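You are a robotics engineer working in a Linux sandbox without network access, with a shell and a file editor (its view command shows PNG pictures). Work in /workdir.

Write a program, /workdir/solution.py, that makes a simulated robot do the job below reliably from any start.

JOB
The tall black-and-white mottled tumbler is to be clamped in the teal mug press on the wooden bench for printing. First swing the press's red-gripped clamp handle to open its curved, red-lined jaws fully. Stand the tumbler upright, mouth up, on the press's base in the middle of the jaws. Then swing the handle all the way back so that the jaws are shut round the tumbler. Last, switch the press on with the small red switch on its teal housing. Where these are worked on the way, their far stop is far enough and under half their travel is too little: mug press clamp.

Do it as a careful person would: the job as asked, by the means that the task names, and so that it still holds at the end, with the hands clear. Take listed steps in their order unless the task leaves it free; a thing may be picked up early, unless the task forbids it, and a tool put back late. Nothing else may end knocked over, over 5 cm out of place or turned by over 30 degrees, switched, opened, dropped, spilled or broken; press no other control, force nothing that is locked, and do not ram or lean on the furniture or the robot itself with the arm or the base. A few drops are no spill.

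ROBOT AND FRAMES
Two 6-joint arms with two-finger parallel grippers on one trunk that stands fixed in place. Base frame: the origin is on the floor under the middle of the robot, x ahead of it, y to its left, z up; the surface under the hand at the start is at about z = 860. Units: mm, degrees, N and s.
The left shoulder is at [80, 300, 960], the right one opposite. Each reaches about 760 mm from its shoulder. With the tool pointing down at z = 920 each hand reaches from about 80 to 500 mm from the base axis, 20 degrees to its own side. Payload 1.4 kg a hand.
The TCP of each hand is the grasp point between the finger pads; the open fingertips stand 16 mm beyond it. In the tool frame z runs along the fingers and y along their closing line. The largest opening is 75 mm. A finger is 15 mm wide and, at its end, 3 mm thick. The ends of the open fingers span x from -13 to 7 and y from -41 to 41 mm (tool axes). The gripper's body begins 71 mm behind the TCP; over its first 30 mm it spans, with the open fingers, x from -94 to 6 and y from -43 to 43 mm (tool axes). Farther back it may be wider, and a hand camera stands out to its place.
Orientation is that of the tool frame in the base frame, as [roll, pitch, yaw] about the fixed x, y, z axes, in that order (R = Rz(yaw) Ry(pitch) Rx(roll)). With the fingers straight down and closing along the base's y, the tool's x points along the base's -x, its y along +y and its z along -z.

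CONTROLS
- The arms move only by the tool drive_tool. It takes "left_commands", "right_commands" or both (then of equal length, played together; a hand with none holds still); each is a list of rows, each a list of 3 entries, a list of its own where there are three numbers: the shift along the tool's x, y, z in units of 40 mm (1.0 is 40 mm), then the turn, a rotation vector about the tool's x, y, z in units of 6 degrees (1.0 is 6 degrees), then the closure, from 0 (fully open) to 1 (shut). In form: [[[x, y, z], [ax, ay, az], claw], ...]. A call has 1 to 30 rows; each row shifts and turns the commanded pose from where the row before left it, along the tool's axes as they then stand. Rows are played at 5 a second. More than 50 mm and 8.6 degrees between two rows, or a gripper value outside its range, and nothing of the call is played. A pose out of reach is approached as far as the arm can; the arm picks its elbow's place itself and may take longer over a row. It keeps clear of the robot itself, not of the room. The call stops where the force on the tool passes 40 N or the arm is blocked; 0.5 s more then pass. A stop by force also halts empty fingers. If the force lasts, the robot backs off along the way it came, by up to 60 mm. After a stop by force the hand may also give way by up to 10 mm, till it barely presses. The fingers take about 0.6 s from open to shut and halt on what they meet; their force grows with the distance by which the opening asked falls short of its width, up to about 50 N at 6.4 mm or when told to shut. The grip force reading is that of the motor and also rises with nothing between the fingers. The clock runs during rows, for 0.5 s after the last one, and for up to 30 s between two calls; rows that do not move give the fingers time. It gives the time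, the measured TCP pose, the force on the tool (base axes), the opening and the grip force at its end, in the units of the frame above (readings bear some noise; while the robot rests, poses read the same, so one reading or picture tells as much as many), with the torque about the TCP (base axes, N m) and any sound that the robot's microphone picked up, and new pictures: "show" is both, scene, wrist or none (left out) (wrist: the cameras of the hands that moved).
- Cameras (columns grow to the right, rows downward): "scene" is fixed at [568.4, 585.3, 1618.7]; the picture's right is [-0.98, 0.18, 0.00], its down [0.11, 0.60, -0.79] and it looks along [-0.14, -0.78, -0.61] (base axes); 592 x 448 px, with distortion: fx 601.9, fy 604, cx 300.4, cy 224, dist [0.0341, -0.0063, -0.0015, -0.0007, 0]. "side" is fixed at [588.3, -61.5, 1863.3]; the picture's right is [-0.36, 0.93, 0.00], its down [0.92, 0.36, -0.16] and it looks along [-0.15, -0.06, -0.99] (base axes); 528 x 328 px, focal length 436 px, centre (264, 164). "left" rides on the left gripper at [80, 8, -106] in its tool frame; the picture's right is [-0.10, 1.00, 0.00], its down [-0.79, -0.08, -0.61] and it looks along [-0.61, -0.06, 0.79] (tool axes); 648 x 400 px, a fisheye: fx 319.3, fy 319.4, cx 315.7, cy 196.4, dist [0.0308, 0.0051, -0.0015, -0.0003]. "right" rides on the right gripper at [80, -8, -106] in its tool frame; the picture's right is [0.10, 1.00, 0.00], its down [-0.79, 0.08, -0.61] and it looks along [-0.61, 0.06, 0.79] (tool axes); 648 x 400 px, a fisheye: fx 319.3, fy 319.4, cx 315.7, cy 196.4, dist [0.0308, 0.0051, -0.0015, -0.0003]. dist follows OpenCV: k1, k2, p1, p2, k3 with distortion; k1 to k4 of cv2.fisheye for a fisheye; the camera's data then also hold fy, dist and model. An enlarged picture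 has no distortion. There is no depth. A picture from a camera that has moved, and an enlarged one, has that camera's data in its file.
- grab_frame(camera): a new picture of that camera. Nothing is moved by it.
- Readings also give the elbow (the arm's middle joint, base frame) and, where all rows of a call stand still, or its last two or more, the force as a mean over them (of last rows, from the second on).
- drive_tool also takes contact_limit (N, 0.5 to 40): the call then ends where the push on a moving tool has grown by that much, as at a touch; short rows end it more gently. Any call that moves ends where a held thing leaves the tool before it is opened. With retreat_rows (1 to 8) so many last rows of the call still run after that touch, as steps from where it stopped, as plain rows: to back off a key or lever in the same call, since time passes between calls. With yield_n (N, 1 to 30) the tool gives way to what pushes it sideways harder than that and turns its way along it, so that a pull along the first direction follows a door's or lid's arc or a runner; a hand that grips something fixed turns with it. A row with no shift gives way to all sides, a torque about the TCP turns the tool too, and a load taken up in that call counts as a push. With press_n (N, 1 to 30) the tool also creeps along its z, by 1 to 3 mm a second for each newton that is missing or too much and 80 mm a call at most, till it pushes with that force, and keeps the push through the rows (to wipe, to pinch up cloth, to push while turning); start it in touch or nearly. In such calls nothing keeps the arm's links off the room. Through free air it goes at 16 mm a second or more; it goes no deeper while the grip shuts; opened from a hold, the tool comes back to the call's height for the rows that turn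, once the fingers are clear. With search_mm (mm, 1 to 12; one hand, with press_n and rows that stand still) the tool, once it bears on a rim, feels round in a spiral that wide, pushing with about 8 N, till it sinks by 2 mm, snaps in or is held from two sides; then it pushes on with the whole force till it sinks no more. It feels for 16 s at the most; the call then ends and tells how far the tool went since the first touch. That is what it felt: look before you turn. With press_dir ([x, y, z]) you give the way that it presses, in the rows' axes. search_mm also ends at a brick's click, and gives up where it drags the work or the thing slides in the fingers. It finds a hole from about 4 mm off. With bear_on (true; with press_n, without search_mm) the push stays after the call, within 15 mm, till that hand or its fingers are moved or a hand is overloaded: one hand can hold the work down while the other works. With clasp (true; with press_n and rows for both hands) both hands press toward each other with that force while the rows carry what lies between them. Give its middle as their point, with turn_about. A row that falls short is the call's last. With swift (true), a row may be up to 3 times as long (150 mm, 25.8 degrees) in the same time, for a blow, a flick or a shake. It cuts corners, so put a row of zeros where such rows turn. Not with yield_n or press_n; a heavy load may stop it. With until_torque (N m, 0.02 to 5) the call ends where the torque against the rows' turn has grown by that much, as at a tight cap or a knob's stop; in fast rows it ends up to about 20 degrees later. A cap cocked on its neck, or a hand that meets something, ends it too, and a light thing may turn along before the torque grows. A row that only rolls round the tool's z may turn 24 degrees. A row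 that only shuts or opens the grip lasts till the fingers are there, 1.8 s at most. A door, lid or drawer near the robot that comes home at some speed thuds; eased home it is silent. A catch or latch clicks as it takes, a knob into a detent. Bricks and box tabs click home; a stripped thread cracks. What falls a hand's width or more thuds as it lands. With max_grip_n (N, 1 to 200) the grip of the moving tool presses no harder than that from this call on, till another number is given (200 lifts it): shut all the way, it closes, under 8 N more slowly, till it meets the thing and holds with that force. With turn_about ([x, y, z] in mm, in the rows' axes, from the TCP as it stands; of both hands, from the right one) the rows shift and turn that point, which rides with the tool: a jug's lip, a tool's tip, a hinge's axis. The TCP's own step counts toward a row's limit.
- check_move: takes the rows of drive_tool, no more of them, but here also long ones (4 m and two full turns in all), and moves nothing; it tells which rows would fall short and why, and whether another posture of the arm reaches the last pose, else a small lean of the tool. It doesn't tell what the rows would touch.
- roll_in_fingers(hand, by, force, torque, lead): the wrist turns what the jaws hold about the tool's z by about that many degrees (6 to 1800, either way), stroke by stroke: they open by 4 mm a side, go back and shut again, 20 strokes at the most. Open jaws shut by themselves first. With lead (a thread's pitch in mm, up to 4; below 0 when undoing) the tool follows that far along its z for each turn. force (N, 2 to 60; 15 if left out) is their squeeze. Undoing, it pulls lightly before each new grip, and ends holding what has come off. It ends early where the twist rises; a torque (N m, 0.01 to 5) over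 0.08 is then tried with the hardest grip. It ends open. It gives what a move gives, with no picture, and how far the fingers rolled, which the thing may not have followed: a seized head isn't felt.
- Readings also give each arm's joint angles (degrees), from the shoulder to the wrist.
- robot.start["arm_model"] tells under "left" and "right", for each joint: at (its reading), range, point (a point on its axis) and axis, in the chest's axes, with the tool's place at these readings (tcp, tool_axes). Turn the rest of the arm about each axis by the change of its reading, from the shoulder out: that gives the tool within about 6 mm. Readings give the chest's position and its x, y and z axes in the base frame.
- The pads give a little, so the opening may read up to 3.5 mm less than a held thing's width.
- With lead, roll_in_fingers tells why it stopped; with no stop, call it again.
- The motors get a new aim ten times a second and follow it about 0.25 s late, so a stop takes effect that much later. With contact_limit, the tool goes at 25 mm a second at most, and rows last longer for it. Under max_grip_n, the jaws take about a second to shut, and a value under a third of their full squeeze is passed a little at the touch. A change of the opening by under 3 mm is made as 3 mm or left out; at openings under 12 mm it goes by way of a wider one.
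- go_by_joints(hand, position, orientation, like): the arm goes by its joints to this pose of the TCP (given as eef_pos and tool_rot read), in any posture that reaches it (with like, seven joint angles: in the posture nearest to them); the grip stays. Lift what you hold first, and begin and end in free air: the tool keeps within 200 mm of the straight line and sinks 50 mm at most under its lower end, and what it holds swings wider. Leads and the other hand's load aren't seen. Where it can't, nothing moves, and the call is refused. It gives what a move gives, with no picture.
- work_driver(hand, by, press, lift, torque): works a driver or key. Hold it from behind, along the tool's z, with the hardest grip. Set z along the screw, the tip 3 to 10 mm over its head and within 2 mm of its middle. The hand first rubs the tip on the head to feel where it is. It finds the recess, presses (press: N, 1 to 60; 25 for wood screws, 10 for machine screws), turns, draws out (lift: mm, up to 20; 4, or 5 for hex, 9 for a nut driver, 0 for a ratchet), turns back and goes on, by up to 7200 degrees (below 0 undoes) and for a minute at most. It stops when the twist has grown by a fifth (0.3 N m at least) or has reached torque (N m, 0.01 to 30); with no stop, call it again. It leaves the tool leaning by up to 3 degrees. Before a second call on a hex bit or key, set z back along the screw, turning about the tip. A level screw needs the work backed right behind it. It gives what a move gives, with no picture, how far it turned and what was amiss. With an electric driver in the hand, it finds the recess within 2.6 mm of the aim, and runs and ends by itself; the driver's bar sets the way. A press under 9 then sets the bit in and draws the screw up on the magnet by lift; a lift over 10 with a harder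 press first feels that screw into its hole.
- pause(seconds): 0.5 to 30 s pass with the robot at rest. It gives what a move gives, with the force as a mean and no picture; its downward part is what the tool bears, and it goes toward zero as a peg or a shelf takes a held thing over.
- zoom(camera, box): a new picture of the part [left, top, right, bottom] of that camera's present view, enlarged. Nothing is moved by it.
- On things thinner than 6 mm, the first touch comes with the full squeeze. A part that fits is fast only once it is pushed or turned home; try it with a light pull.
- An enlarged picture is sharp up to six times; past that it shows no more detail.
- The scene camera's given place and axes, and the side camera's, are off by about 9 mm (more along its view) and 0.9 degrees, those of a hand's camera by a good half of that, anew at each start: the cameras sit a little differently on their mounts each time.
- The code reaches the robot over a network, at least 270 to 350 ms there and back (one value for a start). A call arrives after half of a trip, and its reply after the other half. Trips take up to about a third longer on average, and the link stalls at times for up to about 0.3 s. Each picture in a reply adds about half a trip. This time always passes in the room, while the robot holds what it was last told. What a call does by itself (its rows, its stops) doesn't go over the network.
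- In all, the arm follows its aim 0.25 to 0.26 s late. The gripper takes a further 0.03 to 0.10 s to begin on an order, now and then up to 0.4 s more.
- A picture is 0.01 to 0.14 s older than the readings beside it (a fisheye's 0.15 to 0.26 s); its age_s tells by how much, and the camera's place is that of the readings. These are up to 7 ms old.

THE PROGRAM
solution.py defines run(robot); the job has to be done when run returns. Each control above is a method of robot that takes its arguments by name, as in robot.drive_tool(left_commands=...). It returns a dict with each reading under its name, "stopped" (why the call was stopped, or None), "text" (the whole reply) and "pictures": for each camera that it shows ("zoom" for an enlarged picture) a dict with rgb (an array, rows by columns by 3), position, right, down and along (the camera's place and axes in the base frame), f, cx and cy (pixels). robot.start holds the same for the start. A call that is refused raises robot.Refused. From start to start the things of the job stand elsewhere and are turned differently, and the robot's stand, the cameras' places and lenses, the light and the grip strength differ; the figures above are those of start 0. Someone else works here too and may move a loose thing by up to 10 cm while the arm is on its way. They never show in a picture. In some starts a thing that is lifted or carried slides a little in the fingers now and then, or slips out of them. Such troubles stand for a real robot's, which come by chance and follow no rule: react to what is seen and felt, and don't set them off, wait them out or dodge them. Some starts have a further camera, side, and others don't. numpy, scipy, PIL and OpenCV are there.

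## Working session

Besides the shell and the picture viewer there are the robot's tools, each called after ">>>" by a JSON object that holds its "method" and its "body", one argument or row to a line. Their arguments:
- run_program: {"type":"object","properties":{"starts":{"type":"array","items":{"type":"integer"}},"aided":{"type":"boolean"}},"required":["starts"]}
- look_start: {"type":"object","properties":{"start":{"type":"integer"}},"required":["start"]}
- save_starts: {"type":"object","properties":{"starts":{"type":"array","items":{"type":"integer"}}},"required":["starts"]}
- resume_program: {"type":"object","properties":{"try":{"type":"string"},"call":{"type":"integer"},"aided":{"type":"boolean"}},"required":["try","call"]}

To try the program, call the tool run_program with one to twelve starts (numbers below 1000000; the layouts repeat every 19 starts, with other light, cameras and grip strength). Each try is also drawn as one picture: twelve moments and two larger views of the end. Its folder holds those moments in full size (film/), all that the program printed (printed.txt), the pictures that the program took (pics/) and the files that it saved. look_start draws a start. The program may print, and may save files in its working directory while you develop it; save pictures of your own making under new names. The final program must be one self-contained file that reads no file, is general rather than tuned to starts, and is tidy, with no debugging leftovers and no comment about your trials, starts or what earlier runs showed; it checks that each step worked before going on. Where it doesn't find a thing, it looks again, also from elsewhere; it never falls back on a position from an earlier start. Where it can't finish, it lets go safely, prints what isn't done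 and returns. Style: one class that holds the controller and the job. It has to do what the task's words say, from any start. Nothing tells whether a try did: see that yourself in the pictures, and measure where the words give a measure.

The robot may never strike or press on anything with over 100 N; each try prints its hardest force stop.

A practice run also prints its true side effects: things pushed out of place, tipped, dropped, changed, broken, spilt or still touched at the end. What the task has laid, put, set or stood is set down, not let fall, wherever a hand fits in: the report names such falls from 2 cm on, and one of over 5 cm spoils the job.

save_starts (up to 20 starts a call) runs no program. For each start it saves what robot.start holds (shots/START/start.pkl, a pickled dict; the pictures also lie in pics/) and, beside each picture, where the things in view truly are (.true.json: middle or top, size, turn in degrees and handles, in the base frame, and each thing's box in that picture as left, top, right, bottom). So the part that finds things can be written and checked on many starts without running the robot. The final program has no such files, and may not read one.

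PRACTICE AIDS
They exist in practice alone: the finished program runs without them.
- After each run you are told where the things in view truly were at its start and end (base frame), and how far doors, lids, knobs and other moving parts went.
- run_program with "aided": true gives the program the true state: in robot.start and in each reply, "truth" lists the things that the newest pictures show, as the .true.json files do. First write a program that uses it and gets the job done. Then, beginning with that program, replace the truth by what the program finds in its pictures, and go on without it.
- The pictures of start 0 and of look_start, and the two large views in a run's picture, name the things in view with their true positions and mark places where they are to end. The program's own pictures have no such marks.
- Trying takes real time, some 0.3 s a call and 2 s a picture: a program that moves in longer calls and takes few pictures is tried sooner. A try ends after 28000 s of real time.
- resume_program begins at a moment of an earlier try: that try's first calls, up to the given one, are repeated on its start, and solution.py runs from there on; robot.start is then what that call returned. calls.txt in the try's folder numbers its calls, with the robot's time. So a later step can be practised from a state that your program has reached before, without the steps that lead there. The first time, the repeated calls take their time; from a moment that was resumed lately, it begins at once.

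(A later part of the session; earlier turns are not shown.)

```bash
cd /workdir && cat src/b_see.py
```

```text
class MugPressJob:
    """Sees the press and the tumbler, steers the right arm and does the job's four steps."""

    class Failed(Exception):
        """A step could not be done."""

    class Mishap(Failed):
        """Something has slipped, moved or gone out of sight, and a new try may help."""

    def __init__(self, robot):
        self.robot = robot
        self.readings = dict(robot.start)
        self.pieces = shapes()
        self.state = np.zeros(STATE_SIZE)
        self.covariance = np.zeros((STATE_SIZE, STATE_SIZE))
        self.restart(HAND, 0, HAND_SPREAD)
        self.restart(MOUNT, 0, [4.5, 4.5, 4.5, 0.4, 0.4, 0.4])
        for entries in FIXED_CAMERAS.values():
            self.restart(entries, 0, [7, 7, 7, 0.7, 0.7, 0.7])
        self.known = set()
        self.sightings = {}
        self.finger_views = 0
        self.held = None
        self.blotches = None
        self.command = self.read_pose()
        self.claw = 0.0
        self.load = 0.0
        self.drag = np.zeros(6)
        self.dead_band = np.array([JOINT_DEAD_BAND, JOINT_DEAD_BAND])
        self.random = np.random.default_rng(0)

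    # ------------------------------------------------------------ what is believed

    def belief(self):
        return self.state.copy(), self.covariance.copy()

    def restart(self, entries, value, spread):
        self.state[entries] = value
        self.covariance[entries, :] = self.covariance[:, entries] = 0
        self.loosen(entries, spread)

    def loosen(self, entries, spread):
        index = np.arange(STATE_SIZE)[entries]
        self.covariance[index, index] += np.square(spread)

    def read_pose(self, side="right"):
        rotation = Rotation.from_euler("xyz", self.readings[side + "_tool_rot"], degrees=True)
        return pose(self.readings[side + "_eef_pos"], rotation.as_matrix())

    def frames(self, state=None):
        """The poses of all parts, in the order of their numbers."""
        state = self.state if state is None else state
        x, y, yaw = state[PRESS]
        body = pose((x, y, BENCH_Z), turn([0, 0, yaw]))
        jaw = body @ pose(HINGE, turn([0, 0, -state[JAW]])) @ pose(-HINGE)
        lever = body @ pose(SWITCH_PIVOT, turn([0, state[SWITCH] - SWITCH_TRAVEL / 2, 0]))
        tool = nudged(self.read_pose(), state[HAND])
        place, lean = state[CUP][:3], turn([*state[CUP][3:], 0])
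        cup = pose(place, lean)
        if self.held is not None:
            cup = tool @ self.held @ pose(place * [1, 1, 0], lean) @ pose(place * [0, 0, -1])
        half = self.readings["right_opening"] / 2
        return np.array([body, jaw, lever, cup, tool, tool @ pose((0, half, 0)), tool @ pose((0, -half, 0))])

    def camera(self, picture, state=None):
        state = self.state if state is None else state
        if picture["name"] in FIXED_CAMERAS:
            return nudged(picture["pose"], state[FIXED_CAMERAS[picture["name"]]])
        read = self.read_pose()
        return nudged(read, state[HAND]) @ nudged(np.linalg.inv(read) @ picture["pose"], state[MOUNT])

    def pixels(self, picture, points):
        """Where points of the room lie in a picture, and whether the robot leaves them in view."""
        camera = self.camera(picture)
        local = (points - camera[:3, 3]) @ camera[:3, :3]
        pixels = to_pixels(picture, local)
        seen = in_picture(picture, pixels) & (local[..., 2] > 15)
        if picture["name"] in FIXED_CAMERAS:
            distance = np.linalg.norm(local, axis=-1)
            for side, tool in (("right", self.frames()[TOOL]), ("left", self.read_pose("left"))):
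                centres, radii = arm_balls(tool[None], side)
                for centre, radius in zip((centres[0] - camera[:3, 3]) @ camera[:3, :3], radii):
                    along = local @ centre / distance
                    seen &= (along > distance) | (centre @ centre - along**2 > (radius + 4)**2)
        return pixels, seen

    # ------------------------------------------------------------ matching shapes to pictures

    def shown(self):
        return [piece for piece in self.pieces if piece["part"] >= TOOL
                or any(piece["part"] in PARTS[thing] for thing in self.known)]

    def cast(self, frames, eye, rays):
        """Distance to the first piece on each ray, and that piece's colour."""
        pieces = self.shown()
        inverse = np.linalg.inv(frames)
        planes = np.vstack([piece["planes"] @ inverse[piece["part"]] for piece in pieces])
        first = np.cumsum([0] + [len(piece["planes"]) for piece in pieces[:-1]])
        slope = rays @ planes[:, :3].T + 1e-12
        meet = -(planes[:, :3] @ eye + planes[:, 3]) / slope
        enter = np.maximum.reduceat(np.where(slope < 0, meet, -np.inf), first, 1)
        leave = np.minimum.reduceat(np.where(slope > 0, meet, np.inf), first, 1)
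        enter[(enter > leave) | (enter < 0)] = np.inf
        colour = np.array([piece["colour"] for piece in pieces])[enter.argmin(1)]
        return enter.min(1), np.where(np.isfinite(enter.min(1)), colour, NOTHING)

    def outline(self, picture, state, parts):
        """Points on the borders of these parts that the camera should see."""
        frames, camera = self.frames(state), self.camera(picture, state)
        eye, found = camera[:3, 3], []
        for piece in self.pieces:
            if piece["part"] in parts and piece["colour"] < STEEL:
                frame, edges = frames[piece["part"]], piece["edges"]
                sight = edges[:, :3] - (eye - frame[:3, 3]) @ frame[:3, :3]
                edges = edges[((sight * edges[:, 6:9]).sum(1) < 0) != ((sight * edges[:, 9:]).sum(1) < 0)]
                labels = np.tile([piece["part"], piece["colour"]], (len(edges), 1))
                found.append(np.column_stack([placed(frame, edges[:, :3]), edges[:, 3:6] @ frame[:3, :3].T,
                                              edges[:, :3], labels]))
        found = np.vstack(found)
        found = found[self.pixels(picture, found[:, :3])[1]]
        points, tangents, colour = found[:, :3], found[:, 3:6], found[:, 10]
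        rays, distance = unit(points - eye), np.linalg.norm(points - eye, axis=1)
        across = unit(np.cross(rays, tangents))
        left, right = (self.cast(frames, eye, rays + k * 1.5 / picture["f"] * across)[1] for k in (-1, 1))
        across[right == colour] *= -1
        beyond = np.where(right == colour, left, right)
        keep = ((left == colour) != (right == colour)) & (self.cast(frames, eye, rays)[0] > distance - 1.5)
        keep &= (beyond != UNSEEN) & (beyond != DARK) & ~((colour == TEAL) & (beyond != NOTHING))
        pixels, ahead, aside = (to_pixels(picture, (points + 0.1 * d - eye) @ camera[:3, :3])
                                for d in (0, tangents, across))
        normals = unit(ahead - pixels)[:, ::-1] * [-1, 1]
        normals *= np.sign(((aside - pixels) * normals).sum(1))[:, None]
        outline = {"local": found[:, 6:9], "part": found[:, 9].astype(int), "colour": colour,
                   "pixels": pixels, "normals": normals, "distance": distance}
        return {key: value[keep] for key, value in outline.items()}

    def sensitivity(self, picture, state, outline):
        """How each outline point moves in the picture with each entry of the state."""
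        def project(at):
            frames = np.linalg.inv(self.camera(picture, at)) @ self.frames(at)
            return to_pixels(picture, placed(frames[outline["part"]], outline["local"][:, None])[:, 0])
        middle = project(state)
        return np.stack([(project(state + step) - middle) / 0.02 for step in 0.02 * np.eye(STATE_SIZE)], -1)

    def update(self, rows, wanted, weight):
        """The change of the state and its new covariance after measurements of rows @ change."""
        information = rows.T @ (weight[:, None] * rows)
        covariance = np.linalg.solve(np.eye(STATE_SIZE) + self.covariance @ information, self.covariance)
        return covariance @ rows.T @ (weight * wanted), (covariance + covariance.T) / 2

    def match(self, picture, thing, least_fit=0.5):
        """Update the belief by a thing's edges: True if they fit, False if not, None if out of view."""
        state = self.state.copy()
        outline = self.outline(picture, state, PARTS[thing])
        if len(outline["part"]) < (25 if thing == "press" else 18):
            return None
        drift = np.median(self.sensitivity(picture, state, outline), axis=0)
        span = min(3 * np.sqrt(np.linalg.eigvalsh(drift @ self.covariance @ drift.T)[-1]), 120)
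        if span > 6:
            shift, step = best_shift(picture, outline, span)
            state += self.update(drift, shift, np.full(2, 1 / step**2))[0]
        for widest in [w for w in (span / 5, span / 8, span / 13) if w > 3] + [3, 2, 1.5]:
            outline = self.outline(picture, state, PARTS[thing])
            if len(outline["part"]) < 15:
                return False
            rows = np.einsum("np,nps->ns", outline["normals"], self.sensitivity(picture, state, outline))
            spread = np.sqrt(np.einsum("ns,st,nt->n", rows, self.covariance, rows))
            misfit, strength = nearest_edges(picture, outline, np.clip(2 * spread, 1.5, widest))
            noise = np.hypot(widest / 2.5, 0.4 * picture["f"] / outline["distance"])
            wanted = misfit + rows @ (state - self.state)
            # Neighbouring points err alike, so the last round, which sets the covariance, trusts them less.
            trust = (0.1 if widest < 2 else 0.6) * strength * (strength > 0.12)
            for _ in range(4):
                change, covariance = self.update(rows, wanted, trust / (noise**2 + misfit**2))
                misfit = wanted - rows @ change
            state = self.state + change
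        fitting = (strength > 0.12) & (np.abs(misfit) < 2 * noise)
        if fitting.mean() < least_fit:
            return False
        self.state, self.covariance = state, covariance
        return True

    def match_through_play(self, picture):
        """Match the press in the hand's picture, allowing that the joints have moved through their play."""
        frames, points, axes = (a[0] for a in arm_chain(self.joints()[None]))
        effects = JOINT_PLAY[:, None] * np.hstack([np.radians(np.cross(axes, frames[:3, 3] - points)), axes])
        before = self.belief()
        self.covariance[HAND, HAND] += effects.T @ effects
        if self.match(picture, "press", 0.6):
            return True
        self.state, self.covariance = before
        return False

    def confirm(self, pictures, thing):
        """Match a thing in all pictures, note what each camera says, and tell whether it is there."""
        before = self.belief()
        found = self.sightings[thing] = {picture["name"]: self.match(picture, thing) for picture in pictures}
        disputed = found.get("scene") and found.get("right") is False
        if disputed and thing == "press":
            found["right"] = self.match_through_play(pictures[-1])
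        elif disputed:
            # The hand's camera has the nearer view of the tumbler, so it counts if it fits well on its own.
            by_scene, (self.state, self.covariance) = self.belief(), before
            found["right"] = self.match(pictures[-1], thing, 0.6)
            if not found["right"]:
                self.state, self.covariance = by_scene
        return bool(found.get("right")) or any(found.values()) and found["scene"] is not False

    def scan(self, pictures, entries, part, *ranges):
        """Set entries of the state to the values at which the part that they move suits the pictures best."""
        values = box(*ranges)
        scores = np.zeros(len(values))
        for picture, (i, value) in itertools.product(pictures, enumerate(values)):
            state = self.state.copy()
            state[entries] = value
            outline = self.outline(picture, state, (part,))
            if len(outline["part"]):
                offsets, strength = nearest_edges(picture, outline, 3)
                scores[i] += (strength * np.exp(-(offsets / 4)**2) - 0.1).sum()
        self.restart(entries, values[scores.argmax()], [r.step for r in ranges])

    def pattern(self, picture, cup, half_angle, last_row):
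        """The blotches on the tumbler's near side, unrolled in rows of 3 mm, and where they are seen."""
        heights, angles = np.arange(4, CUP_HEIGHT, 3), np.arange(180 - half_angle, 181 + half_angle, 6)
        pixels, seen = self.pixels(picture, placed(cup, arc((0, 0), (CUP_FOOT + CUP_MOUTH) / 2, heights, angles)))
        mask = (seen & (pixels[:, 1] < picture["cy"] + last_row)).reshape(len(heights), -1).astype(np.float32)
        light = np.log(colours_at(picture, pixels).mean(-1) + 8).reshape(mask.shape) * mask
        # Gloss runs along the tumbler and the hand's shadow across it: both are taken out.
        mean, weight = (gaussian_filter1d(a, 4, axis=0, mode="constant") for a in (light, mask))
        light -= mask * mean / (weight + 1e-6)
        light -= mask * 0.7 * light.sum(1, keepdims=True) / (mask.sum(1, keepdims=True) + 1e-6)
        return light, mask

    def track_slide(self, picture):
        """Find from its blotches how far the held tumbler has slid down through the fingers."""
        cup, slides = self.frames()[TUMBLER], 3 * np.arange(-24, 25)
        scores = pattern_likeness(self.blotches, self.pattern(picture, cup, 45, 45), 24)
        possible = (self.state[HOLD] + slides > HOLD_HEIGHT - 15) & (cup[2, 3] - slides > BENCH_Z - 10)
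        best = np.argmax(possible * scores - 0.08 * (np.abs(slides) > 6))
        if scores[best] < 0.3:
            self.loosen(HOLD, 8)
            return
        self.restart(HOLD, self.state[HOLD] + slides[best], 2.5)
        if abs(slides[best]) > 6:
            self.loosen(CUP, [3, 1, 0, 1, 4])

    # ------------------------------------------------------------ searching the bench

    def search_press(self, pictures):
        """Try all places and turns of the press: it must be teal up to its borders and its grip red."""
        step, margin = 6, 42
        xs, ys = np.arange(150, 1150, step), np.arange(-750, 650, step)
        teal = (box((-66, 20, 106), (-160, -90, 80), [18]) + box((10, 98), (-156, -100), [143])
                + box([-58], (-156, -100), [85]))
        bare = box((-100, 140), (-150, -40, 70), [18]) + box((-50, 20, 90), (-195, 115), [18])
        marks = ([(p, tealness, 1) for p in teal] + [(p, tealness, -0.5) for p in bare]
                 + [((*HANDLE[:2], z), redness, 2) for z in (70, 110)])
        yaws = np.arange(-45, 46, 3)
        score = np.zeros((len(yaws), len(xs) - 2 * margin, len(ys) - 2 * margin))
        for picture in pictures:
            layers = {}
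            for z, kind in {(point[2], kind) for point, kind, _ in marks}:
                pixels, seen = self.pixels(picture, np.stack(np.broadcast_arrays(xs[:, None], ys, BENCH_Z + z), -1))
                layers[z] = cv2.blur(seen * (kind(colours_at(picture, pixels)) - 0.2), (3, 3))
            for yaw, total in zip(yaws, score):
                fit = 0
                for point, _, weight in marks:
                    i, j = margin + np.round(turn([0, 0, yaw])[:2] @ point / step).astype(int)
                    fit = fit + weight * layers[point[2]][i:i + total.shape[0], j:j + total.shape[1]]
                # The cameras disagree by a few centimetres about where a thing is.
                total += (fit + cv2.dilate(fit, np.ones((5, 5)))) / 2
        if score.max() < 4:
            return False
        k, i, j = np.unravel_index(score.argmax(), score.shape)
        self.restart(PRESS, [xs[margin + i], ys[margin + j], yaws[k]], [25, 25, 4])
        self.known.add("press")
        if not self.confirm(pictures, "press"):
            self.known.remove("press")
        return "press" in self.known

    def cup_evidence(self, picture, feet):
        """For each place of the foot, how much the picture shows a grey, mottled column there."""
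        eye = self.camera(picture)[:3, 3]
        toward = unit((eye - feet) * [1, 1, 0])[:, None]
        aside, up = np.cross(toward, [0, 0, 1]), np.array([0, 0, 1])
        inner = np.array(box(np.linspace(30, 190, 8), (-26, 0, 26), [0]) + box([205], (-18, -6, 6, 18), (-22, 22)))
        outer = np.array(box(np.linspace(10, 210, 8), (-46, 46), [0]) + box([215], (-25, -8, 8, 25), [-46]))
        samples = []
        for table in (inner, outer):
            pixels, seen = self.pixels(picture, feet[:, None] + table[:, :1] * up + table[:, 1:2] * aside
                                       + table[:, 2:] * toward)
            colours = colours_at(picture, pixels)
            samples.append((greyness(colours), seen, np.log(colours.mean(-1) + 10)))
        (grey, seen, light), (grey_around, seen_around, _) = samples
        count = seen.sum(1) + 1e-3
        mean = (light * seen).sum(1) / count
        mottling = ramp((np.abs(light - mean[:, None]) * seen).sum(1) / count, 0.08, 0.22)
        filled = ramp((grey * seen).sum(1) / count, 0.55, 0.95)
        apart = ((1 - grey_around) * seen_around).sum(1) / len(outer)
        return (filled * (0.3 + 0.7 * mottling) * (0.4 + apart) - 0.3) * count / len(inner)

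    def search_cup(self, pictures, near=None):
        """Look for the standing tumbler all over the arm's reach, or within 15 cm of a place."""
        xs, ys = np.arange(310, 790, 7.0), np.arange(-450, 240, 7.0)
        feet = np.stack(np.broadcast_arrays(xs[:, None], ys, BENCH_Z), -1)
        score = sum(cv2.dilate(self.cup_evidence(picture, feet.reshape(-1, 3)).reshape(feet.shape[:2]), np.ones((2, 2)))
                    for picture in pictures)
        if near is not None:
            score[np.linalg.norm((feet - near)[..., :2], axis=-1) > 150] = -1
        index = np.unravel_index(score.argmax(), score.shape)
        self.known.discard("cup")
        if score[index] < 0.25:
            return False
        before = self.belief()
        self.restart(CUP, [*(feet[index] - [3.5, 3.5, 0]), 0, 0], [18, 18, 0.3, 0.1, 0.1])
        self.known.add("cup")
        if not self.confirm(pictures, "cup"):
            self.state, self.covariance = before
            self.known.remove("cup")
        return "cup" in self.known

    def unpack(self, reply):
        """The pictures of a reply from the fixed cameras and the right hand, made ready for use."""
        pictures = []
        for name in ("scene", "side", "right"):
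            if name in reply.get("pictures", {}):
                picture = dict(reply["pictures"][name], name=name)
                u, _, v = np.linalg.svd(np.column_stack([picture[k] for k in ("right", "down", "along")]))
                picture["pose"] = pose(picture["position"], u @ v)
                picture["smooth"] = cv2.GaussianBlur(np.asarray(picture["rgb"], np.float32), (0, 0), 0.7)
                pictures.append(picture)
        return pictures

    def look(self, reply=None):
        """Update the belief from a reply's pictures, and search again for what is no longer there."""
        pictures = self.unpack(reply or {}) or self.all_pictures()
        self.loosen(CUP, [1, 1, 0, 0, 0] if self.held is None else [1, 0.5, 0, 0.5, 1])
        if self.held is not None:
            self.track_slide(pictures[-1])
        if self.finger_views < 3 and self.claw < 0.5:
            self.finger_views += bool(self.match(pictures[-1], "fingers", 0.75))
        for thing in ("press", "cup"):
            there = thing in self.known and self.confirm(pictures, thing)
            denied = thing not in self.known or False in self.sightings[thing].values()
            if denied and (thing == "cup" or not there):
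                if reply:
                    return self.look()
                self.find_again(pictures, thing, there)
        return pictures

    def all_pictures(self):
        return [self.unpack(self.robot.grab_frame(camera=name))[0] for name in ("scene", "right")]

    def find_again(self, pictures, thing, partly_seen):
        before = *self.belief(), set(self.known)
        if thing == "press":
            found = self.search_press(pictures)
        elif self.held is not None:
            self.scan(pictures, [DEPTH, SWING], TUMBLER, range(-36, 19, 6), range(-24, 37, 3))
            self.loosen(CUP, [0, 1, 0, 1, 0])
            self.track_slide(pictures[-1])
            found = self.confirm(pictures, "cup")
        elif "cup" in self.known and self.cup_on_press():
            self.loosen(CUP, [10, 10, 0, 1, 1])
            found = self.confirm(pictures, "cup")
        else:
            found = self.search_cup(pictures, self.state[CUP][:3].copy() if "cup" in self.known else None)
        if not found and (partly_seen or thing == "press" or self.held is not None):
            self.state, self.covariance, self.known = before
            if thing == "cup" and self.held is not None:
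                raise self.Mishap("the tumbler has shifted in the fingers")

    def cup_on_press(self):
        return self.state[CUP][2] > BENCH_Z + BASE_TOP / 2
```

```bash
cd /workdir && cat src/c_act.py
```

```text
    # ------------------------------------------------------------ moving the arm

    def tool(self):
        return self.frames()[TOOL]

    def joints(self):
        return joints_for(self.read_pose()[None])[0][0]

    def drive(self, commands, still=2, show=None, **options):
        """Play commanded poses, one or more rows each, and take in the readings of the reply."""
        rows = []
        for target in commands:
            for frame in self.line(self.command, target, 42):
                step = np.linalg.inv(self.command) @ frame
                rows.append([(step[:3, 3] / 40).tolist(), (turn_of(step[:3, :3]) / 6).tolist(), self.claw])
                self.command = frame
        rows += self.still_rows(still)
        before = self.joints()
        for first in range(0, len(rows), 30):
            if show and first + 30 >= len(rows):
                options["show"] = show
            reply = self.robot.drive_tool(right_commands=rows[first:first + 30], **options)
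            self.readings.update(reply)
            reply = dict(reply, cut_short=bool(reply["stopped"]) or "out of reach" in reply["text"])
            if reply["cut_short"]:
                reply["pictures"] = {}
                self.come_to_rest()
                break
        self.forget_hand_error(0.3 + np.abs(self.joints() - before).sum() / 6)
        return reply

    def still_rows(self, count):
        return [[[0, 0, 0], [0, 0, 0], self.claw]] * count

    def come_to_rest(self):
        """After a call that ended early the arm's aim is unknown: make it aim at where it is."""
        self.readings.update(self.robot.drive_tool(right_commands=self.still_rows(4)))
        self.command, self.drag = self.read_pose(), np.zeros(6)
        with contextlib.suppress(self.robot.Refused):
            self.readings.update(self.robot.go_by_joints(
                hand="right", position=self.readings["right_eef_pos"], orientation=self.readings["right_tool_rot"],
                like=self.readings["right_joint angles"]))

    def forget_hand_error(self, amount):
        """The error of the hand's readings drifts as the posture and the load change."""
        keep = np.exp(-amount / 100)
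        self.state[HAND] *= keep
        self.covariance[HAND, :] *= keep
        self.covariance[:, HAND] *= keep
        self.loosen(HAND, HAND_SPREAD * np.sqrt(1 - keep**2))

    @staticmethod
    def line(start, goal, step):
        shift, rotation = goal[:3, 3] - start[:3, 3], turn_of(goal[:3, :3] @ start[:3, :3].T)
        count = int(max(np.linalg.norm(shift), 5 * np.linalg.norm(rotation)) / step) + 1
        share = np.arange(1, count + 1)[:, None] / count
        return pose(start[:3, 3] + share * shift, turn(share * rotation) @ start[:3, :3])

    def loaded(self, joints, force):
        """The soft joints' aims at which the hand, at these angles, gives a force and bears its load."""
        frames, points, axes = arm_chain(joints)
        torque = np.cross(axes, frames[:, None, :3, 3] - points) @ (force + np.array([0, 0, self.load])) / 1000
        return joints + np.degrees(torque / JOINT_STIFFNESS)

    def follow(self, goals, force=0.0, learn=False, **options):
        """Move through true poses, with each joint's aim led by its friction and its load."""
        error = self.state[HAND]
        joints, _ = joints_for(pose(goals[:, :3, 3] - error[:3], turn(-error[3:]) @ goals[:, :3, :3]))
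        aims = self.loaded(joints, force)
        for aim, change in zip(aims, np.diff(np.vstack([self.joints(), joints]), axis=0)):
            self.drag = np.clip(self.drag + change / 0.05, -1, 1)
            aim += self.drag * np.where(self.drag > 0, *self.dead_band)
        reply = self.drive(arm_chain(aims)[0], **options)
        if learn and not reply["cut_short"]:
            short = np.clip(joints[-1] - self.joints(), -1, 1)
            self.dead_band += 0.6 * np.array([short * (self.drag > 0.9), -short * (self.drag < -0.9)])
            self.dead_band = np.clip(self.dead_band, -1, 2)
        if self.held is not None and self.readings["right_opening"] < 60:
            raise self.Mishap("the tumbler slipped out of the fingers")
        return reply

    def go(self, goal, step=20, **options):
        return self.follow(self.line(self.tool(), goal, step), **options)

    def relax(self, **options):
        """Aim at where the hand is, so that it neither pushes nor springs away."""
        self.drag[:] = 0
        return self.drive(arm_chain(self.loaded(self.joints()[None], 0.0))[0], **options)

    def grip(self, opening, **options):
        self.claw = float(1 - opening / FULL_OPENING)
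        return self.drive([], still=7, **options)

    def servo(self, goal, tolerance, tries=4, show="wrist"):
        """Go to goal(), look, and correct until the error along the tool's axes is within tolerance."""
        for _ in range(tries):
            pictures = self.look(self.go(goal(), 10, learn=True, show=show))
            self.check_hold()
            miss = np.linalg.inv(self.tool()) @ goal()
            if (np.abs(miss[:3, 3]) < tolerance).all() and np.linalg.norm(turn_of(miss[:3, :3])) < 2.5:
                break
        if (np.abs(miss[:3, 3]) > 4 * np.array(tolerance)).any():
            raise self.Mishap("the hand did not get where it should")
        return pictures

    def strain(self, direction, forces, given_way, show=None):
        """Push harder step by step until given_way() finds in a reply that the part has moved."""
        start, extra = self.read_pose(), np.zeros(3)
        for force in forces:
            here, _ = joints_for(pose(self.read_pose()[None, :3, 3], start[:3, :3]))
            aim = arm_chain(self.loaded(here, force * direction + extra))[0][0]
            reply = self.drive(self.line(self.command, aim, 8), still=3, show=show)
            if given_way(reply) or reply["cut_short"]:
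                return
            extra += 0.6 * (force * direction + reply["right_mean force"])

    # ------------------------------------------------------------ finding free ways

    def obstacles(self, with_cup):
        """Upright prisms: frame of the middle of the foot, half sizes, rounding and height."""
        frames = self.frames()
        body, jaw = frames[BODY], frames[MOVING_JAW]
        prisms = [(body @ pose(BASE_MIDDLE), BASE_HALF, 0, BASE_TOP),
                  (body @ pose((55, -128, 0)), (55, 42), 0, 150),
                  (body @ pose((-18, -128, 0)), (18, 42), 0, 135),
                  (body @ pose((-53, -128, 0)), (17, 42), 0, 110),
                  (body @ pose((-80, -128, 0)), (10, 7), 0, 68),
                  (body @ pose((0, -10, 0)), (0, 0), 49, 100),
                  (jaw @ pose((0, -10, 0)), (0, 0), 49, 100),
                  (jaw @ pose((-60, 44, 0)), (30, 10), 4, 82),
                  (jaw @ pose(HANDLE * [1, 1, 0]), (0, 0), 10, 125),
                  (pose((600, 400, BENCH_Z)), (500, 240), 0, 280),
                  (pose((600, -800, BENCH_Z)), (500, 240), 0, 280)]
        if with_cup and self.held is None:
            prisms.append(self.cup_prism(self.state[CUP][:3]))
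        return prisms

    @staticmethod
    def cup_prism(foot):
        return pose(foot), (0, 0), CUP_MOUTH + 8, CUP_HEIGHT + 5

    def gaps(self, centres, radii, prism):
        """For each set of balls, how far the nearest keeps from the prism."""
        frame, half, rounding, height = prism
        local = placed(np.linalg.inv(frame), centres)
        side, above = self.plan_distance(local, half) - rounding, local[..., 2] - height
        distance = np.hypot(np.maximum(side, 0), np.maximum(above, 0)) + np.minimum(np.maximum(side, above), 0)
        return (distance - radii).min(1)

    def clearance(self, stances, with_cup=True):
        """How far the arm, and the tumbler if it is held, keep from things and from the joints' limits."""
        frames = tool_pose(stances)
        centres, radii = arm_balls(frames)
        hand = centres[:, :len(HAND_BALLS)], HAND_BALLS[:, 3]
        gaps = [(hand[0][..., 2] - hand[1] - BENCH_Z).min(1) + 10,
                self.gaps(*hand, (pose(ARM_AXIS["right"] - [0, 0, 100]), (0, 0), 45, 130))]
        for prism in self.obstacles(with_cup):
            gaps.append(self.gaps(centres, radii, prism))
            if self.held is not None:
                gaps.append(self.gaps(stances[:, None, :3] - [0, 0, HOLD_HEIGHT], CUP_MOUTH - 10, prism))
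        joints, beyond = joints_for(frames)
        room = np.minimum(joints - JOINT_RANGE[:, 0], JOINT_RANGE[:, 1] - joints).min(1)
        return np.minimum(np.min(gaps, axis=0), np.where(beyond > 0, -beyond, 10 * room))

    @staticmethod
    def plan_distance(points, half):
        outside = np.abs(points[..., :2]) - half
        return np.linalg.norm(np.maximum(outside, 0), axis=-1) + np.minimum(outside.max(-1), 0)

    def route(self, goal, step):
        """Stances from here to the goal, by two waypoints that are tuned to keep clear of things."""
        start = stance_of(self.tool())
        scale = np.array([1, 1, 1, 4, 4])
        freedom = np.array([1, 1, 1, 0.2, 0.2])
        if self.held is not None:
            start[[2, 4]], freedom[[2, 4]] = goal[[2, 4]], 0
        share = np.linspace(0, 3, 37)
        blend = np.maximum(1 - np.abs(share[:, None] - np.arange(4)), 0)
        best = np.linspace(start, goal, 4)
        for spread in (130, 110, 80, 60, 40, 25, 15, 8):
            knots = np.tile(best, (90, 1, 1))
            knots[1:, 1:3] += spread * freedom * self.random.normal(size=(89, 2, 5)) * self.random.random((89, 2, 1))
            paths = blend @ knots
            gaps = self.clearance(paths.reshape(-1, 5)).reshape(len(paths), -1)
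            lengths = np.linalg.norm(np.diff(paths, axis=1) * scale, axis=2)
            want = np.maximum(45 - np.minimum(gaps[:, 1:], gaps[:, :-1]), 0)
            index = np.argmin((lengths * (1 + (want / 12)**3)).sum(1))
            best, gap = knots[index], gaps[index]
        if gap.min() < min(gap[0] - 4, gap[-1] - 4, 8):
            raise self.Failed("there is no free way for the arm")
        legs = [np.linspace(a, b, int(np.linalg.norm((b - a) * scale) / step) + 2)[1:] for a, b in zip(best, best[1:])]
        return np.vstack(legs)

    def travel(self, goal):
        """Take the empty hand to goal(). Near the tumbler it looks on the way whether that has moved."""
        for _ in range(10):
            path = self.route(goal(), 30)
            count = len(path)
            if "cup" in self.known and not self.cup_on_press():
                near = self.gaps(*arm_balls(tool_pose(path)), self.cup_prism(self.state[CUP][:3])) < 110
                if near[:-8].any():
                    count = max(near.argmax(), 1) + 5
            reply = self.follow(tool_pose(path[:count]), show="both")
            if reply["stopped"]:
                raise self.Failed("the arm met something on its way")
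            self.look(reply)
            if count == len(path) and np.linalg.norm((goal() - path[-1])[:3]) < 25:
                return
        raise self.Failed("the hand did not get where it should")

    # ------------------------------------------------------------ the tumbler

    def survey(self):
        """Lift the hand clear of the bench, and look round until press and tumbler are found."""
        *fixed, own = self.unpack(self.robot.start)
        self.match(own, "fingers", 0.75)
        if not (self.search_press(fixed) and self.search_cup(fixed)):
            self.grip(10)
            self.go(tool_pose(stance_of(self.tool()) + [42, 0, 280, 0, -44]))
            self.grip(FULL_OPENING)
            self.look_round()

    def look_round(self):
        for y, yaw, pitch in ((-320, 20, 52), (-150, 10, 52), (-420, 20, 50), (-280, 20, 35)):
            stance = np.array([320, y, BENCH_Z + 290, yaw, pitch], float)
            if "press" in self.known:
                self.follow(tool_pose(self.route(stance, 30)))
            else:
                self.go(tool_pose(stance))
            self.look()
            if self.known >= {"press", "cup"}:
                return
        raise self.Failed("the %s was not found" % ("standing tumbler" if "press" in self.known else "press"))

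    def cup_stance(self, yaw, back=0.0):
        if "cup" not in self.known:
            raise self.Mishap("the tumbler is out of sight")
        return np.r_[self.state[CUP][:3] + [0, 0, HOLD_HEIGHT] - back * heading(yaw), yaw, HOLD_PITCH]

    def approach_yaw(self):
        """The way from which the hand has most room at the tumbler, straight from the arm if it can."""
        radial = bearing(self.cup_stance(0)[:3] - ARM_AXIS["right"])
        def merit(offset):
            stances = np.array([self.cup_stance(radial + offset, back) for back in (0, 50, 100)])
            return min(self.clearance(stances, with_cup=False).min(), 35) - abs(offset) / 4
        return radial + max(range(-60, 61, 10), key=merit)

    def pick_cup(self):
        """Slide the fingers round the tumbler, which is only just narrower than they open, and grip."""
        self.grip(FULL_OPENING)
        if "cup" not in self.known:
            self.look_round()
        if not self.cup_on_press():
            self.travel(lambda: self.cup_stance(self.approach_yaw(), 100))
        yaw = self.approach_yaw()
        def goal():
            if back < 90 and self.sightings["cup"].get("right") is False:
                raise self.Mishap("the hand's camera does not show the tumbler between the fingers")
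            return tool_pose(self.cup_stance(yaw, back))
        for back, tolerance in ((90, (8, 5, 10)), (40, (4, 1.5, 8)), (0, (5, 2.5, 4))):
            before = self.cup_stance(yaw)
            pictures = self.servo(goal, tolerance, 4 if back else 2)
            if np.linalg.norm(self.cup_stance(yaw) - before) > 30:
                raise self.Mishap("the tumbler moved away from the hand")
            if back == 90:
                self.blotches = self.pattern(pictures[-1], pose(self.state[CUP][:3], turn([0, 0, yaw])), 63, 110)
        self.relax(still=0)
        self.grip(0)
        if self.readings["right_opening"] < 60:
            raise self.Mishap("the fingers missed the tumbler")
        grip = pose(self.tool()[:3, 3], turn([0, 0, yaw]))
        depth, _, height = spot(np.linalg.inv(grip), self.state[CUP][:3]) * [1, 1, -1]
        self.held, self.load = np.linalg.inv(self.tool()) @ grip, CUP_WEIGHT
        self.restart(CUP, [depth, 0, height, 0, 0], [4, 1.5, 2, 1.5, 2])

    def back_off(self, distance, step=12):
        tool = self.tool()
        self.look(self.go(pose(-distance * heading(stance_of(tool)[3])) @ tool, step, show="both"))

    def hold_pose(self, foot, yaw):
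        """The tool's pose at which the held tumbler is upright with its foot at this place."""
        frames = self.frames()
        cup = np.linalg.inv(frames[TOOL]) @ frames[TUMBLER]
        rotation = tool_pose([0, 0, 0, yaw, HOLD_PITCH])[:3, :3]
        rotation = turn(np.degrees(np.cross(rotation @ cup[:3, 2], [0, 0, 1]))) @ rotation
        return pose(foot - rotation @ cup[:3, 3], rotation)

    def carry(self, target):
        """Carry the tumbler low over the bench to above target(), so that it cannot fall far."""
        height = BENCH_Z + CARRY_LIFT
        here = np.r_[self.frames()[TUMBLER][:2, 3], height]
        yaw = stance_of(self.tool())[3]
        self.servo(lambda: self.hold_pose(here, yaw), (5, 15, 15), 2, "both")
        for _ in range(6):
            place = np.r_[target()[:2], height]
            path = self.route(np.r_[place + [0, 0, HOLD_HEIGHT], bearing(place - ARM_AXIS["right"]), HOLD_PITCH], 14)
            leg = path if len(path) < 18 else path[:12]
            self.look(self.follow(np.array([self.hold_pose(np.r_[s[:2], height], s[3]) for s in leg]),
                                  learn=True, show="both"))
            self.check_hold()
            if leg is path:
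                return
        raise self.Failed("the tumbler did not get where it should")

    def check_hold(self):
        if self.held is not None and (self.state[HOLD] > HIGHEST_HOLD or abs(self.state[SWING]) > 15):
            raise self.Mishap("the tumbler slid too far through the fingers")

    def ground(self):
        """Where the held tumbler can stand: right under it, or before the base if it overhangs that."""
        frames = self.frames()
        foot = spot(np.linalg.inv(frames[BODY]), frames[TUMBLER][:3, 3])
        outside = self.plan_distance(foot - BASE_MIDDLE, BASE_HALF)
        if outside < -25:
            return self.on_press([*foot[:2], BASE_TOP])
        return self.on_press([foot[0] if outside > 50 else BASE_MIDDLE[0] - BASE_HALF[0] - 50, foot[1], 0])

    def set_down(self, foot):
        """Lower the tumbler until it stands, let go and draw the fingers straight back."""
        yaw = stance_of(self.tool())[3]
        self.go(self.hold_pose(foot - [0, 0, 6], yaw), 4)
        self.load = 0.0
        self.relax()
        cup, self.held = self.frames()[TUMBLER], None
        self.restart(CUP, [*cup[:2, 3], foot[2], 0, 0], [5, 5, 0.3, 0.3, 0.3])
        self.look(self.grip(FULL_OPENING, show="wrist"))
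        tool = self.tool()
        aside = (self.state[CUP][:3] - tool[:3, 3]) @ tool[:3, 1] * tool[:3, 1]
        self.go(pose(aside - 35 * heading(yaw)) @ tool, 6, still=0)
        self.back_off(65, 20)

    def room_at_handle(self, foot):
        """How far the arm keeps from a tumbler that stands at this place while it works the handle."""
        stances = [self.pushing_stance(angle, back) for angle in (0, 12, 24) for back in (0, 50, 105)]
        stances += [self.handle_stance(angle, back) for angle in (22, 34, 44) for back in (0, 65)]
        return self.gaps(*arm_balls(tool_pose(stances)), self.cup_prism(foot)).min()

    def cup_in_the_way(self):
        return "cup" in self.known and not self.cup_on_press() and self.room_at_handle(self.state[CUP][:3]) < 12

    def free_spot(self):
        """A bare place on the bench, left of the arm's way to the handle."""
        pictures, frames = self.all_pictures(), self.frames()
        disc = np.array(arc((0, 0), 55, [0], range(0, 360, 20)) + arc((0, 0), 30, [0], range(0, 360, 40)))
        def merit(place):
            wood = []
            for picture in pictures:
                eye = self.camera(picture)[:3, 3]
                pixels, seen = self.pixels(picture, place + disc)
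                seen &= self.cast(frames, eye, unit(place + disc - eye))[1] == NOTHING
                wood += list(warmth(colours_at(picture, pixels))[seen] > 0.4)
            room = self.room_at_handle(place)
            return 300 * np.mean(wood + [0.5]) + min(room, 45) + 10 * min(room - 20, 0)
        return max(placed(frames[BODY], box((-265, -245, -225, -205), (135, 150, 165, 180), [0])), key=merit)

    def with_cup(self, errand):
        """Pick the tumbler up and do the errand; after a mishap, let go and begin again."""
        for attempt in range(8):
            try:
                if attempt:
                    self.let_go()
                self.pick_cup()
                return errand()
            except self.Mishap as mishap:
                reason = str(mishap)
        raise self.Failed(reason)

    def let_go(self):
        """Stand the tumbler down close by, if it is still held, and draw the open fingers back."""
        if self.held is not None:
            foot = self.ground()
            if self.readings["right_opening"] > 60:
                level = np.r_[foot[:2], self.frames()[TUMBLER][2, 3]]
                self.go(self.hold_pose(level, stance_of(self.tool())[3]), 8, still=0)
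                return self.set_down(foot)
            self.restart(CUP, [*foot, 0, 0], [20, 20, 0.3, 0.3, 0.3])
            self.held, self.load = None, 0.0
        self.relax(still=0)
        self.grip(FULL_OPENING)
        self.back_off(70)

    def park_cup(self):
        place = self.free_spot()
        def errand():
            self.carry(lambda: place)
            self.set_down(place)
        self.with_cup(errand)

    def on_press(self, point):
        return spot(self.frames()[BODY], np.asarray(point, float))

    def seat_miss(self):
        return np.linalg.norm((self.frames()[TUMBLER][:3, 3] - self.on_press(SEAT))[:2])

    def seat_cup(self):
        """Slide the held tumbler in through the open jaws' gap and stand it in their middle."""
        def above(x, y):
            foot = self.on_press([x, y, BASE_TOP + SEAT_LIFT])
            return self.hold_pose(foot, bearing(foot - ARM_AXIS["right"]))
        if self.ground()[2] == BENCH_Z:
            self.carry(lambda: self.on_press([-145, 5, 0]))
            self.servo(lambda: above(-135, 8), (4, 8, 10), 6, "both")
            self.servo(lambda: above(-100, 8), (5, 5, 10), 5, "both")
        self.servo(lambda: above(-15, 8), (5, 4, 8), 3, "both")
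        self.servo(lambda: above(*SEAT[:2]), (5, 1.5, 2), 5, "both")
        self.set_down(self.on_press(SEAT))

    def stand_cup(self):
        for _ in range(3):
            self.with_cup(self.seat_cup)
            self.look()
            if "cup" in self.known and any(self.sightings["cup"].values()) and self.seat_miss() < 5:
                return
        raise self.Failed("the tumbler does not stand in the middle of the jaws")

    # ------------------------------------------------------------ the clamp

    def handle_stance(self, angle, back=0.0, yaw=32.0):
        """The fingertips round the handle's grip at this angle of the jaw, or back from there."""
        yaw = yaw + self.state[PRESS][2]
        grip = self.on_press(HINGE + turn([0, 0, -angle]) @ (HANDLE - HINGE))
        return np.r_[grip - back * heading(yaw, HANDLE_PITCH), yaw, HANDLE_PITCH]

    def pushing_stance(self, angle, back=0.0):
        """The grip lies deep between the fingers, against the palm, where it cannot slip."""
        return self.handle_stance(angle, back - PALM_DEPTH, 58 - 0.7 * angle)

    def jaw(self):
        return self.state[JAW]

    def see_jaw(self, reply):
        """Find the press and the angle of its jaw anew after the hand has worked the handle."""
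        pictures = self.unpack(reply) or self.all_pictures()
        self.loosen(PRESS, [6, 6, 2])
        self.forget_hand_error(10)
        self.scan(pictures, [JAW], MOVING_JAW, range(0, JAW_TRAVEL + 1, 2))
        if not self.confirm(pictures, "press"):
            self.search_press(self.all_pictures())

    def reach_for_handle(self, stance, distances):
        """Bring the open fingers round the grip by way of stance(angle, back), unless the tumbler hinders."""
        self.grip(HANDLE_OPENING)
        self.travel(lambda: stance(self.jaw(), distances[0]))
        if self.cup_in_the_way():
            return False
        for back in distances[1:]:
            self.servo(lambda: tool_pose(stance(self.jaw(), back)), (3.5, 3, 6), 3)
        return True

    def grip_handle(self):
        self.grip(0)
        return 10 < self.readings["right_opening"] < 24

    def leave_handle(self, distance):
        self.relax()
        self.grip(HANDLE_OPENING)
        self.see_jaw(self.go(pose((0, 0, 20)) @ self.tool() @ pose((0, 0, -distance)), 15, show="both"))

    def pushed_angle(self):
        """The angle of the jaw while its grip lies against the palm."""
        frames = self.frames()
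        grip = spot(np.linalg.inv(frames[BODY]) @ frames[TOOL], np.array([0, 0, -PALM_DEPTH]))
        return bearing(HANDLE - HINGE) - bearing(grip - HINGE)

    def free_catch(self):
        """Push the handle out of its stiff catch, partly downward so that the loose press does not slide."""
        if not self.reach_for_handle(self.pushing_stance, (105, 65, 12)):
            return
        self.go(tool_pose(self.pushing_stance(self.jaw(), -3)), 4, still=0)
        if self.grip_handle():
            direction, start = heading(62 + self.state[PRESS][2], 24), self.read_pose()[:3, 3]
            self.strain(direction, [12, 19, 24, 27, 30, 32, 34, 36, 37.5],
                        lambda _: (self.read_pose()[:3, 3] - start) @ direction > 26)
            self.loosen(PRESS, [6, 6, 2])
            self.restart(JAW, self.pushed_angle(), 5)
            self.match(self.unpack(self.robot.grab_frame(camera="scene"))[0], "press")
            if self.pushed_angle() > 8:
                angles = np.linspace(self.pushed_angle(), 24, 5)
                self.follow(tool_pose([self.pushing_stance(angle) for angle in angles]))
        self.leave_handle(105)

    def swing_handle(self, goal):
        """Lead the handle along its arc to this angle, which may lie a little beyond a stop."""
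        if not self.reach_for_handle(self.handle_stance, (65, 35, 0)):
            return
        self.relax(still=0)
        if self.grip_handle():
            angles = np.linspace(self.jaw(), goal, int(abs(goal - self.jaw()) / 2.2) + 2)
            self.follow(tool_pose([self.handle_stance(angle) for angle in angles]))
        self.leave_handle(65)

    def open_clamp(self):
        for _ in range(9):
            if self.cup_in_the_way():
                self.park_cup()
            elif self.jaw() < 10:
                self.free_catch()
            else:
                self.swing_handle(JAW_TRAVEL + 6)
                if self.jaw() > JAW_TRAVEL - 1.5:
                    return
        raise self.Failed("the jaws did not open fully")

    def shut_clamp(self):
        for overshoot in (4, 7, 10):
            self.swing_handle(-overshoot)
            if self.jaw() < 1.2:
                return
        raise self.Failed("the jaws did not shut")

    # ------------------------------------------------------------ the switch

    def switch_pose(self, back, rise=0.0):
        """The hand on its side, with the tip of its lower finger under the switch's lever."""
        rotation = tool_pose([0, 0, 0, self.state[PRESS][2] + 35, 10])[:3, :3] @ turn([0, 0, 90])
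        tip = self.on_press(SWITCH_PIVOT + [-9 - back, 3, rise - 19])
        return pose(tip - rotation @ [1, -FULL_OPENING / 2, 16], rotation)

    def switch_is_on(self, reply):
        pictures = self.unpack(reply) or self.all_pictures()
        self.forget_hand_error(5)
        if not (self.match(pictures[-1], "press") or self.match_through_play(pictures[-1])):
            return False
        self.scan(pictures[-1:], [SWITCH], LEVER, range(0, SWITCH_TRAVEL + 1, 4))
        return self.state[SWITCH] > SWITCH_TRAVEL - 10

    def switch_on(self):
        def before_switch():
            return np.r_[self.on_press([-165, -135, 125]), self.state[PRESS][2] + 10, 25]
        self.grip(FULL_OPENING)
        self.travel(before_switch)
        for _ in range(3):
            self.look(self.go(self.switch_pose(55), 30, show="both"))
            for back in (20, 0):
                self.servo(lambda: self.switch_pose(back), (2.5, 3, 2.5))
            self.go(self.switch_pose(0, 8), 3)
            self.strain(heading(self.state[PRESS][2] + 180, -68), range(4, 26, 3), self.switch_is_on, "wrist")
            self.relax()
            on = self.switch_is_on(self.go(pose(-45 * heading(self.state[PRESS][2])) @ self.tool(), 10, show="wrist"))
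            if on:
                break
        self.go(tool_pose(before_switch()), 30)
        if not on:
            raise self.Failed("the switch did not go on")

    # ------------------------------------------------------------ the job

    def withdraw(self):
        self.travel(lambda: np.array([330, -300, BENCH_Z + 200, 0, 45.0]))

    def give_up(self):
        try:
            self.let_go()
            self.withdraw()
        except (self.Failed, self.robot.Refused) as trouble:
            print("The hand stays where it is: %s." % trouble)

    def run(self):
        steps = [("find the press and the tumbler", self.survey), ("open the jaws", self.open_clamp),
                 ("stand the tumbler in the jaws", self.stand_cup), ("shut the jaws", self.shut_clamp),
                 ("switch the press on", self.switch_on), ("take the hand clear", self.withdraw)]
        for number, (_, step) in enumerate(steps):
            try:
                step()
            except (self.Failed, self.robot.Refused) as trouble:
                print("Stopped: %s. Not done: %s." % (trouble, "; ".join(name for name, _ in steps[number:])))
                return self.give_up()
        print("The tumbler is clamped in the press, and the press is on.")


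def run(robot):
    MugPressJob(robot).run()
```

```bash
cd /workdir && cat dev/off12.py && cat dev/build.py && ls dev && cat dev/stat.py && ls runs | tail -20
```

```text
"""replays wrist pictures whose press match failed, from the belief of the look before"""
import pickle,json,types,re,glob,sys
from PIL import Image
src=''.join(open('src/'+f).read() for f in('a_head.py','b_see.py','c_act.py'))
src=src.replace("        if fitting.mean() <","        picture[thing] = fitting.mean(), len(fitting)\n        if fitting.mean() <")
exec(src)
np.set_printoptions(precision=1,suppress=True)
arr=lambda k,l:np.array(re.search(k+r' \[([^]]*)\]',l).group(1).split(),float)
for run,start,nums in (('035',123,(41,43,45,47,48)),('035',256,(5,43,45,47,66)),('031',1016,(45,48)),('035',231,(21,23))):
    d=f'runs/{run}_start{start}/'; L=open(d+'trace.txt').read().split('\n')
    st=pickle.load(open(f'shots/{start}/start.pkl','rb'))
    wrist=sorted(glob.glob(d+'pics/*_right.png')); views=sorted(glob.glob(d+'v*_right.png'))
    mount=arr('mount',[l for l in L if l.startswith('mount')][0])
    looks=[l for l in L if re.match(r'\s+\d+(ri|sc|si)\[',l)]
    for n in nums:
        j=MugPressJob(types.SimpleNamespace(start=st)); rel=np.linalg.inv(j.read_pose())@j.unpack(st)[-1]['pose']
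        f=wrist[[int(v.split('/')[-1][1:4]) for v in views].index(n)]
        p=json.load(open(f[:-3]+'json')); p['rgb']=np.array(Image.open(f).convert('RGB'))
        pic=j.unpack({'pictures':{'right':p}})[0]; T=pic['pose']@np.linalg.inv(rel)
        i=[k for k,l in enumerate(looks) if ' %dri['%n in l][0]; k=L.index(looks[i])
        o=float(re.search(r' o ([\d.]+)',[l for l in L[:k] if ' o ' in l][-1]).group(1))
        j.readings.update(right_eef_pos=T[:3,3],right_tool_rot=Rotation.from_matrix(T[:3,:3]).as_euler('xyz',degrees=True),right_opening=o)
        j.covariance[:]=0; j.known={'press','cup'}
        j.restart(slice(0,5),arr(' P',looks[i]),[.5,.5,.2,.5,.5]); j.restart(CUP,[*arr('cup',looks[i]),0,0],0.5)
        j.restart(MOUNT,mount,[.5,.5,.5,.1,.1,.1]); j.restart(HAND,0.85*arr(' H',looks[i-1]),0.5*HAND_SPREAD)
        h=j.state[HAND].copy(); r=j.match_through_play(pic)
        print(start,n,r,'%.2f'%pic['press'][0],h,'->',j.state[HAND],'| later',arr(' H',looks[min(i+3,len(looks)-1)]))
import sys
s=''.join(open('src/'+f).read() for f in('a_head.py','b_see.py','c_act.py'))
if 'debug' in sys.argv:
    s=s.replace("        if fitting.mean() <","        picture[thing] = fitting.mean(), len(fitting)\n        if fitting.mean() <").replace("        if scores[best] < ","        picture.setdefault('log', []).append('slide%d/%.2f' % (slides[best], scores[best]))\n        if scores[best] < ")
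    s+=open('dev/draw.py').read()+open('dev/debug.py').read()
for a in sys.argv[1:]:
    if a.endswith('.py'): s+=open(a).read()
compile(s,'solution.py','exec'); open('solution.py','w').write(s); print(len(s.split('\n')),'lines')
X.pkl
base.py
build.py
cal1.py
cal2.py
cal3.py
debug.py
diag.py
draw.py
ed.py
ends024.png
forces.py
held.py
kin.py
lag.py
m1.png
m2.png
mont.py
off1.py
off10.py
off11.py
off12.py
off2.py
off3.py
off4.py
off5.py
off6.py
off7.py
off8.py
off9.py
par.pkl
rect.py
stat.py
sum.py
t2.sh
tr.sh
vis.py
x_dump.py
x_palm.py
x_refind.py
x_resync.py
x_short.py
x_stress.py
x_switch.py
import sys,glob,re,collections
C=collections.Counter(); rows=[]
for pat in sys.argv[1:]:
  for f in sorted(glob.glob('runs/%s_*/trace.txt'%pat)):
    where=''; bad=[]
    for l in open(f):
        m=re.match(r'\s*[\d.]+ (\S+)',l)
        if m and not re.match(r'\s+\d+(ri|sc|si)\[',l): where=m.group(1).replace('/_d','')[-22:]
        for n,cam,log in re.findall(r'(\d+)(ri|sc|si)\[([^]]*)\]',l):
            for t,s,q,k in re.findall(r'([pcf]):([+?-])([\d.]+)/(\d+)',log):
                C[cam,t,s]+=1
                if s=='-' and t!='f': bad.append('%s%s:%s%s@%s'%(n,cam,t,q,where[-14:]))
    if bad: print(f.split('/')[1],len(bad),' '.join(bad[:5]))
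print(sorted(C.items()))
025_start1010
025_start1011
025_start1012
025_start1013
025_start1014
025_start1015
025_start1016
025_start1017
025_start1018
026_start1016
027_start1016
028_start1016
029_start1016
030_start1016
031_start1016
035_start1016
035_start123
035_start200
035_start231
035_start256
```

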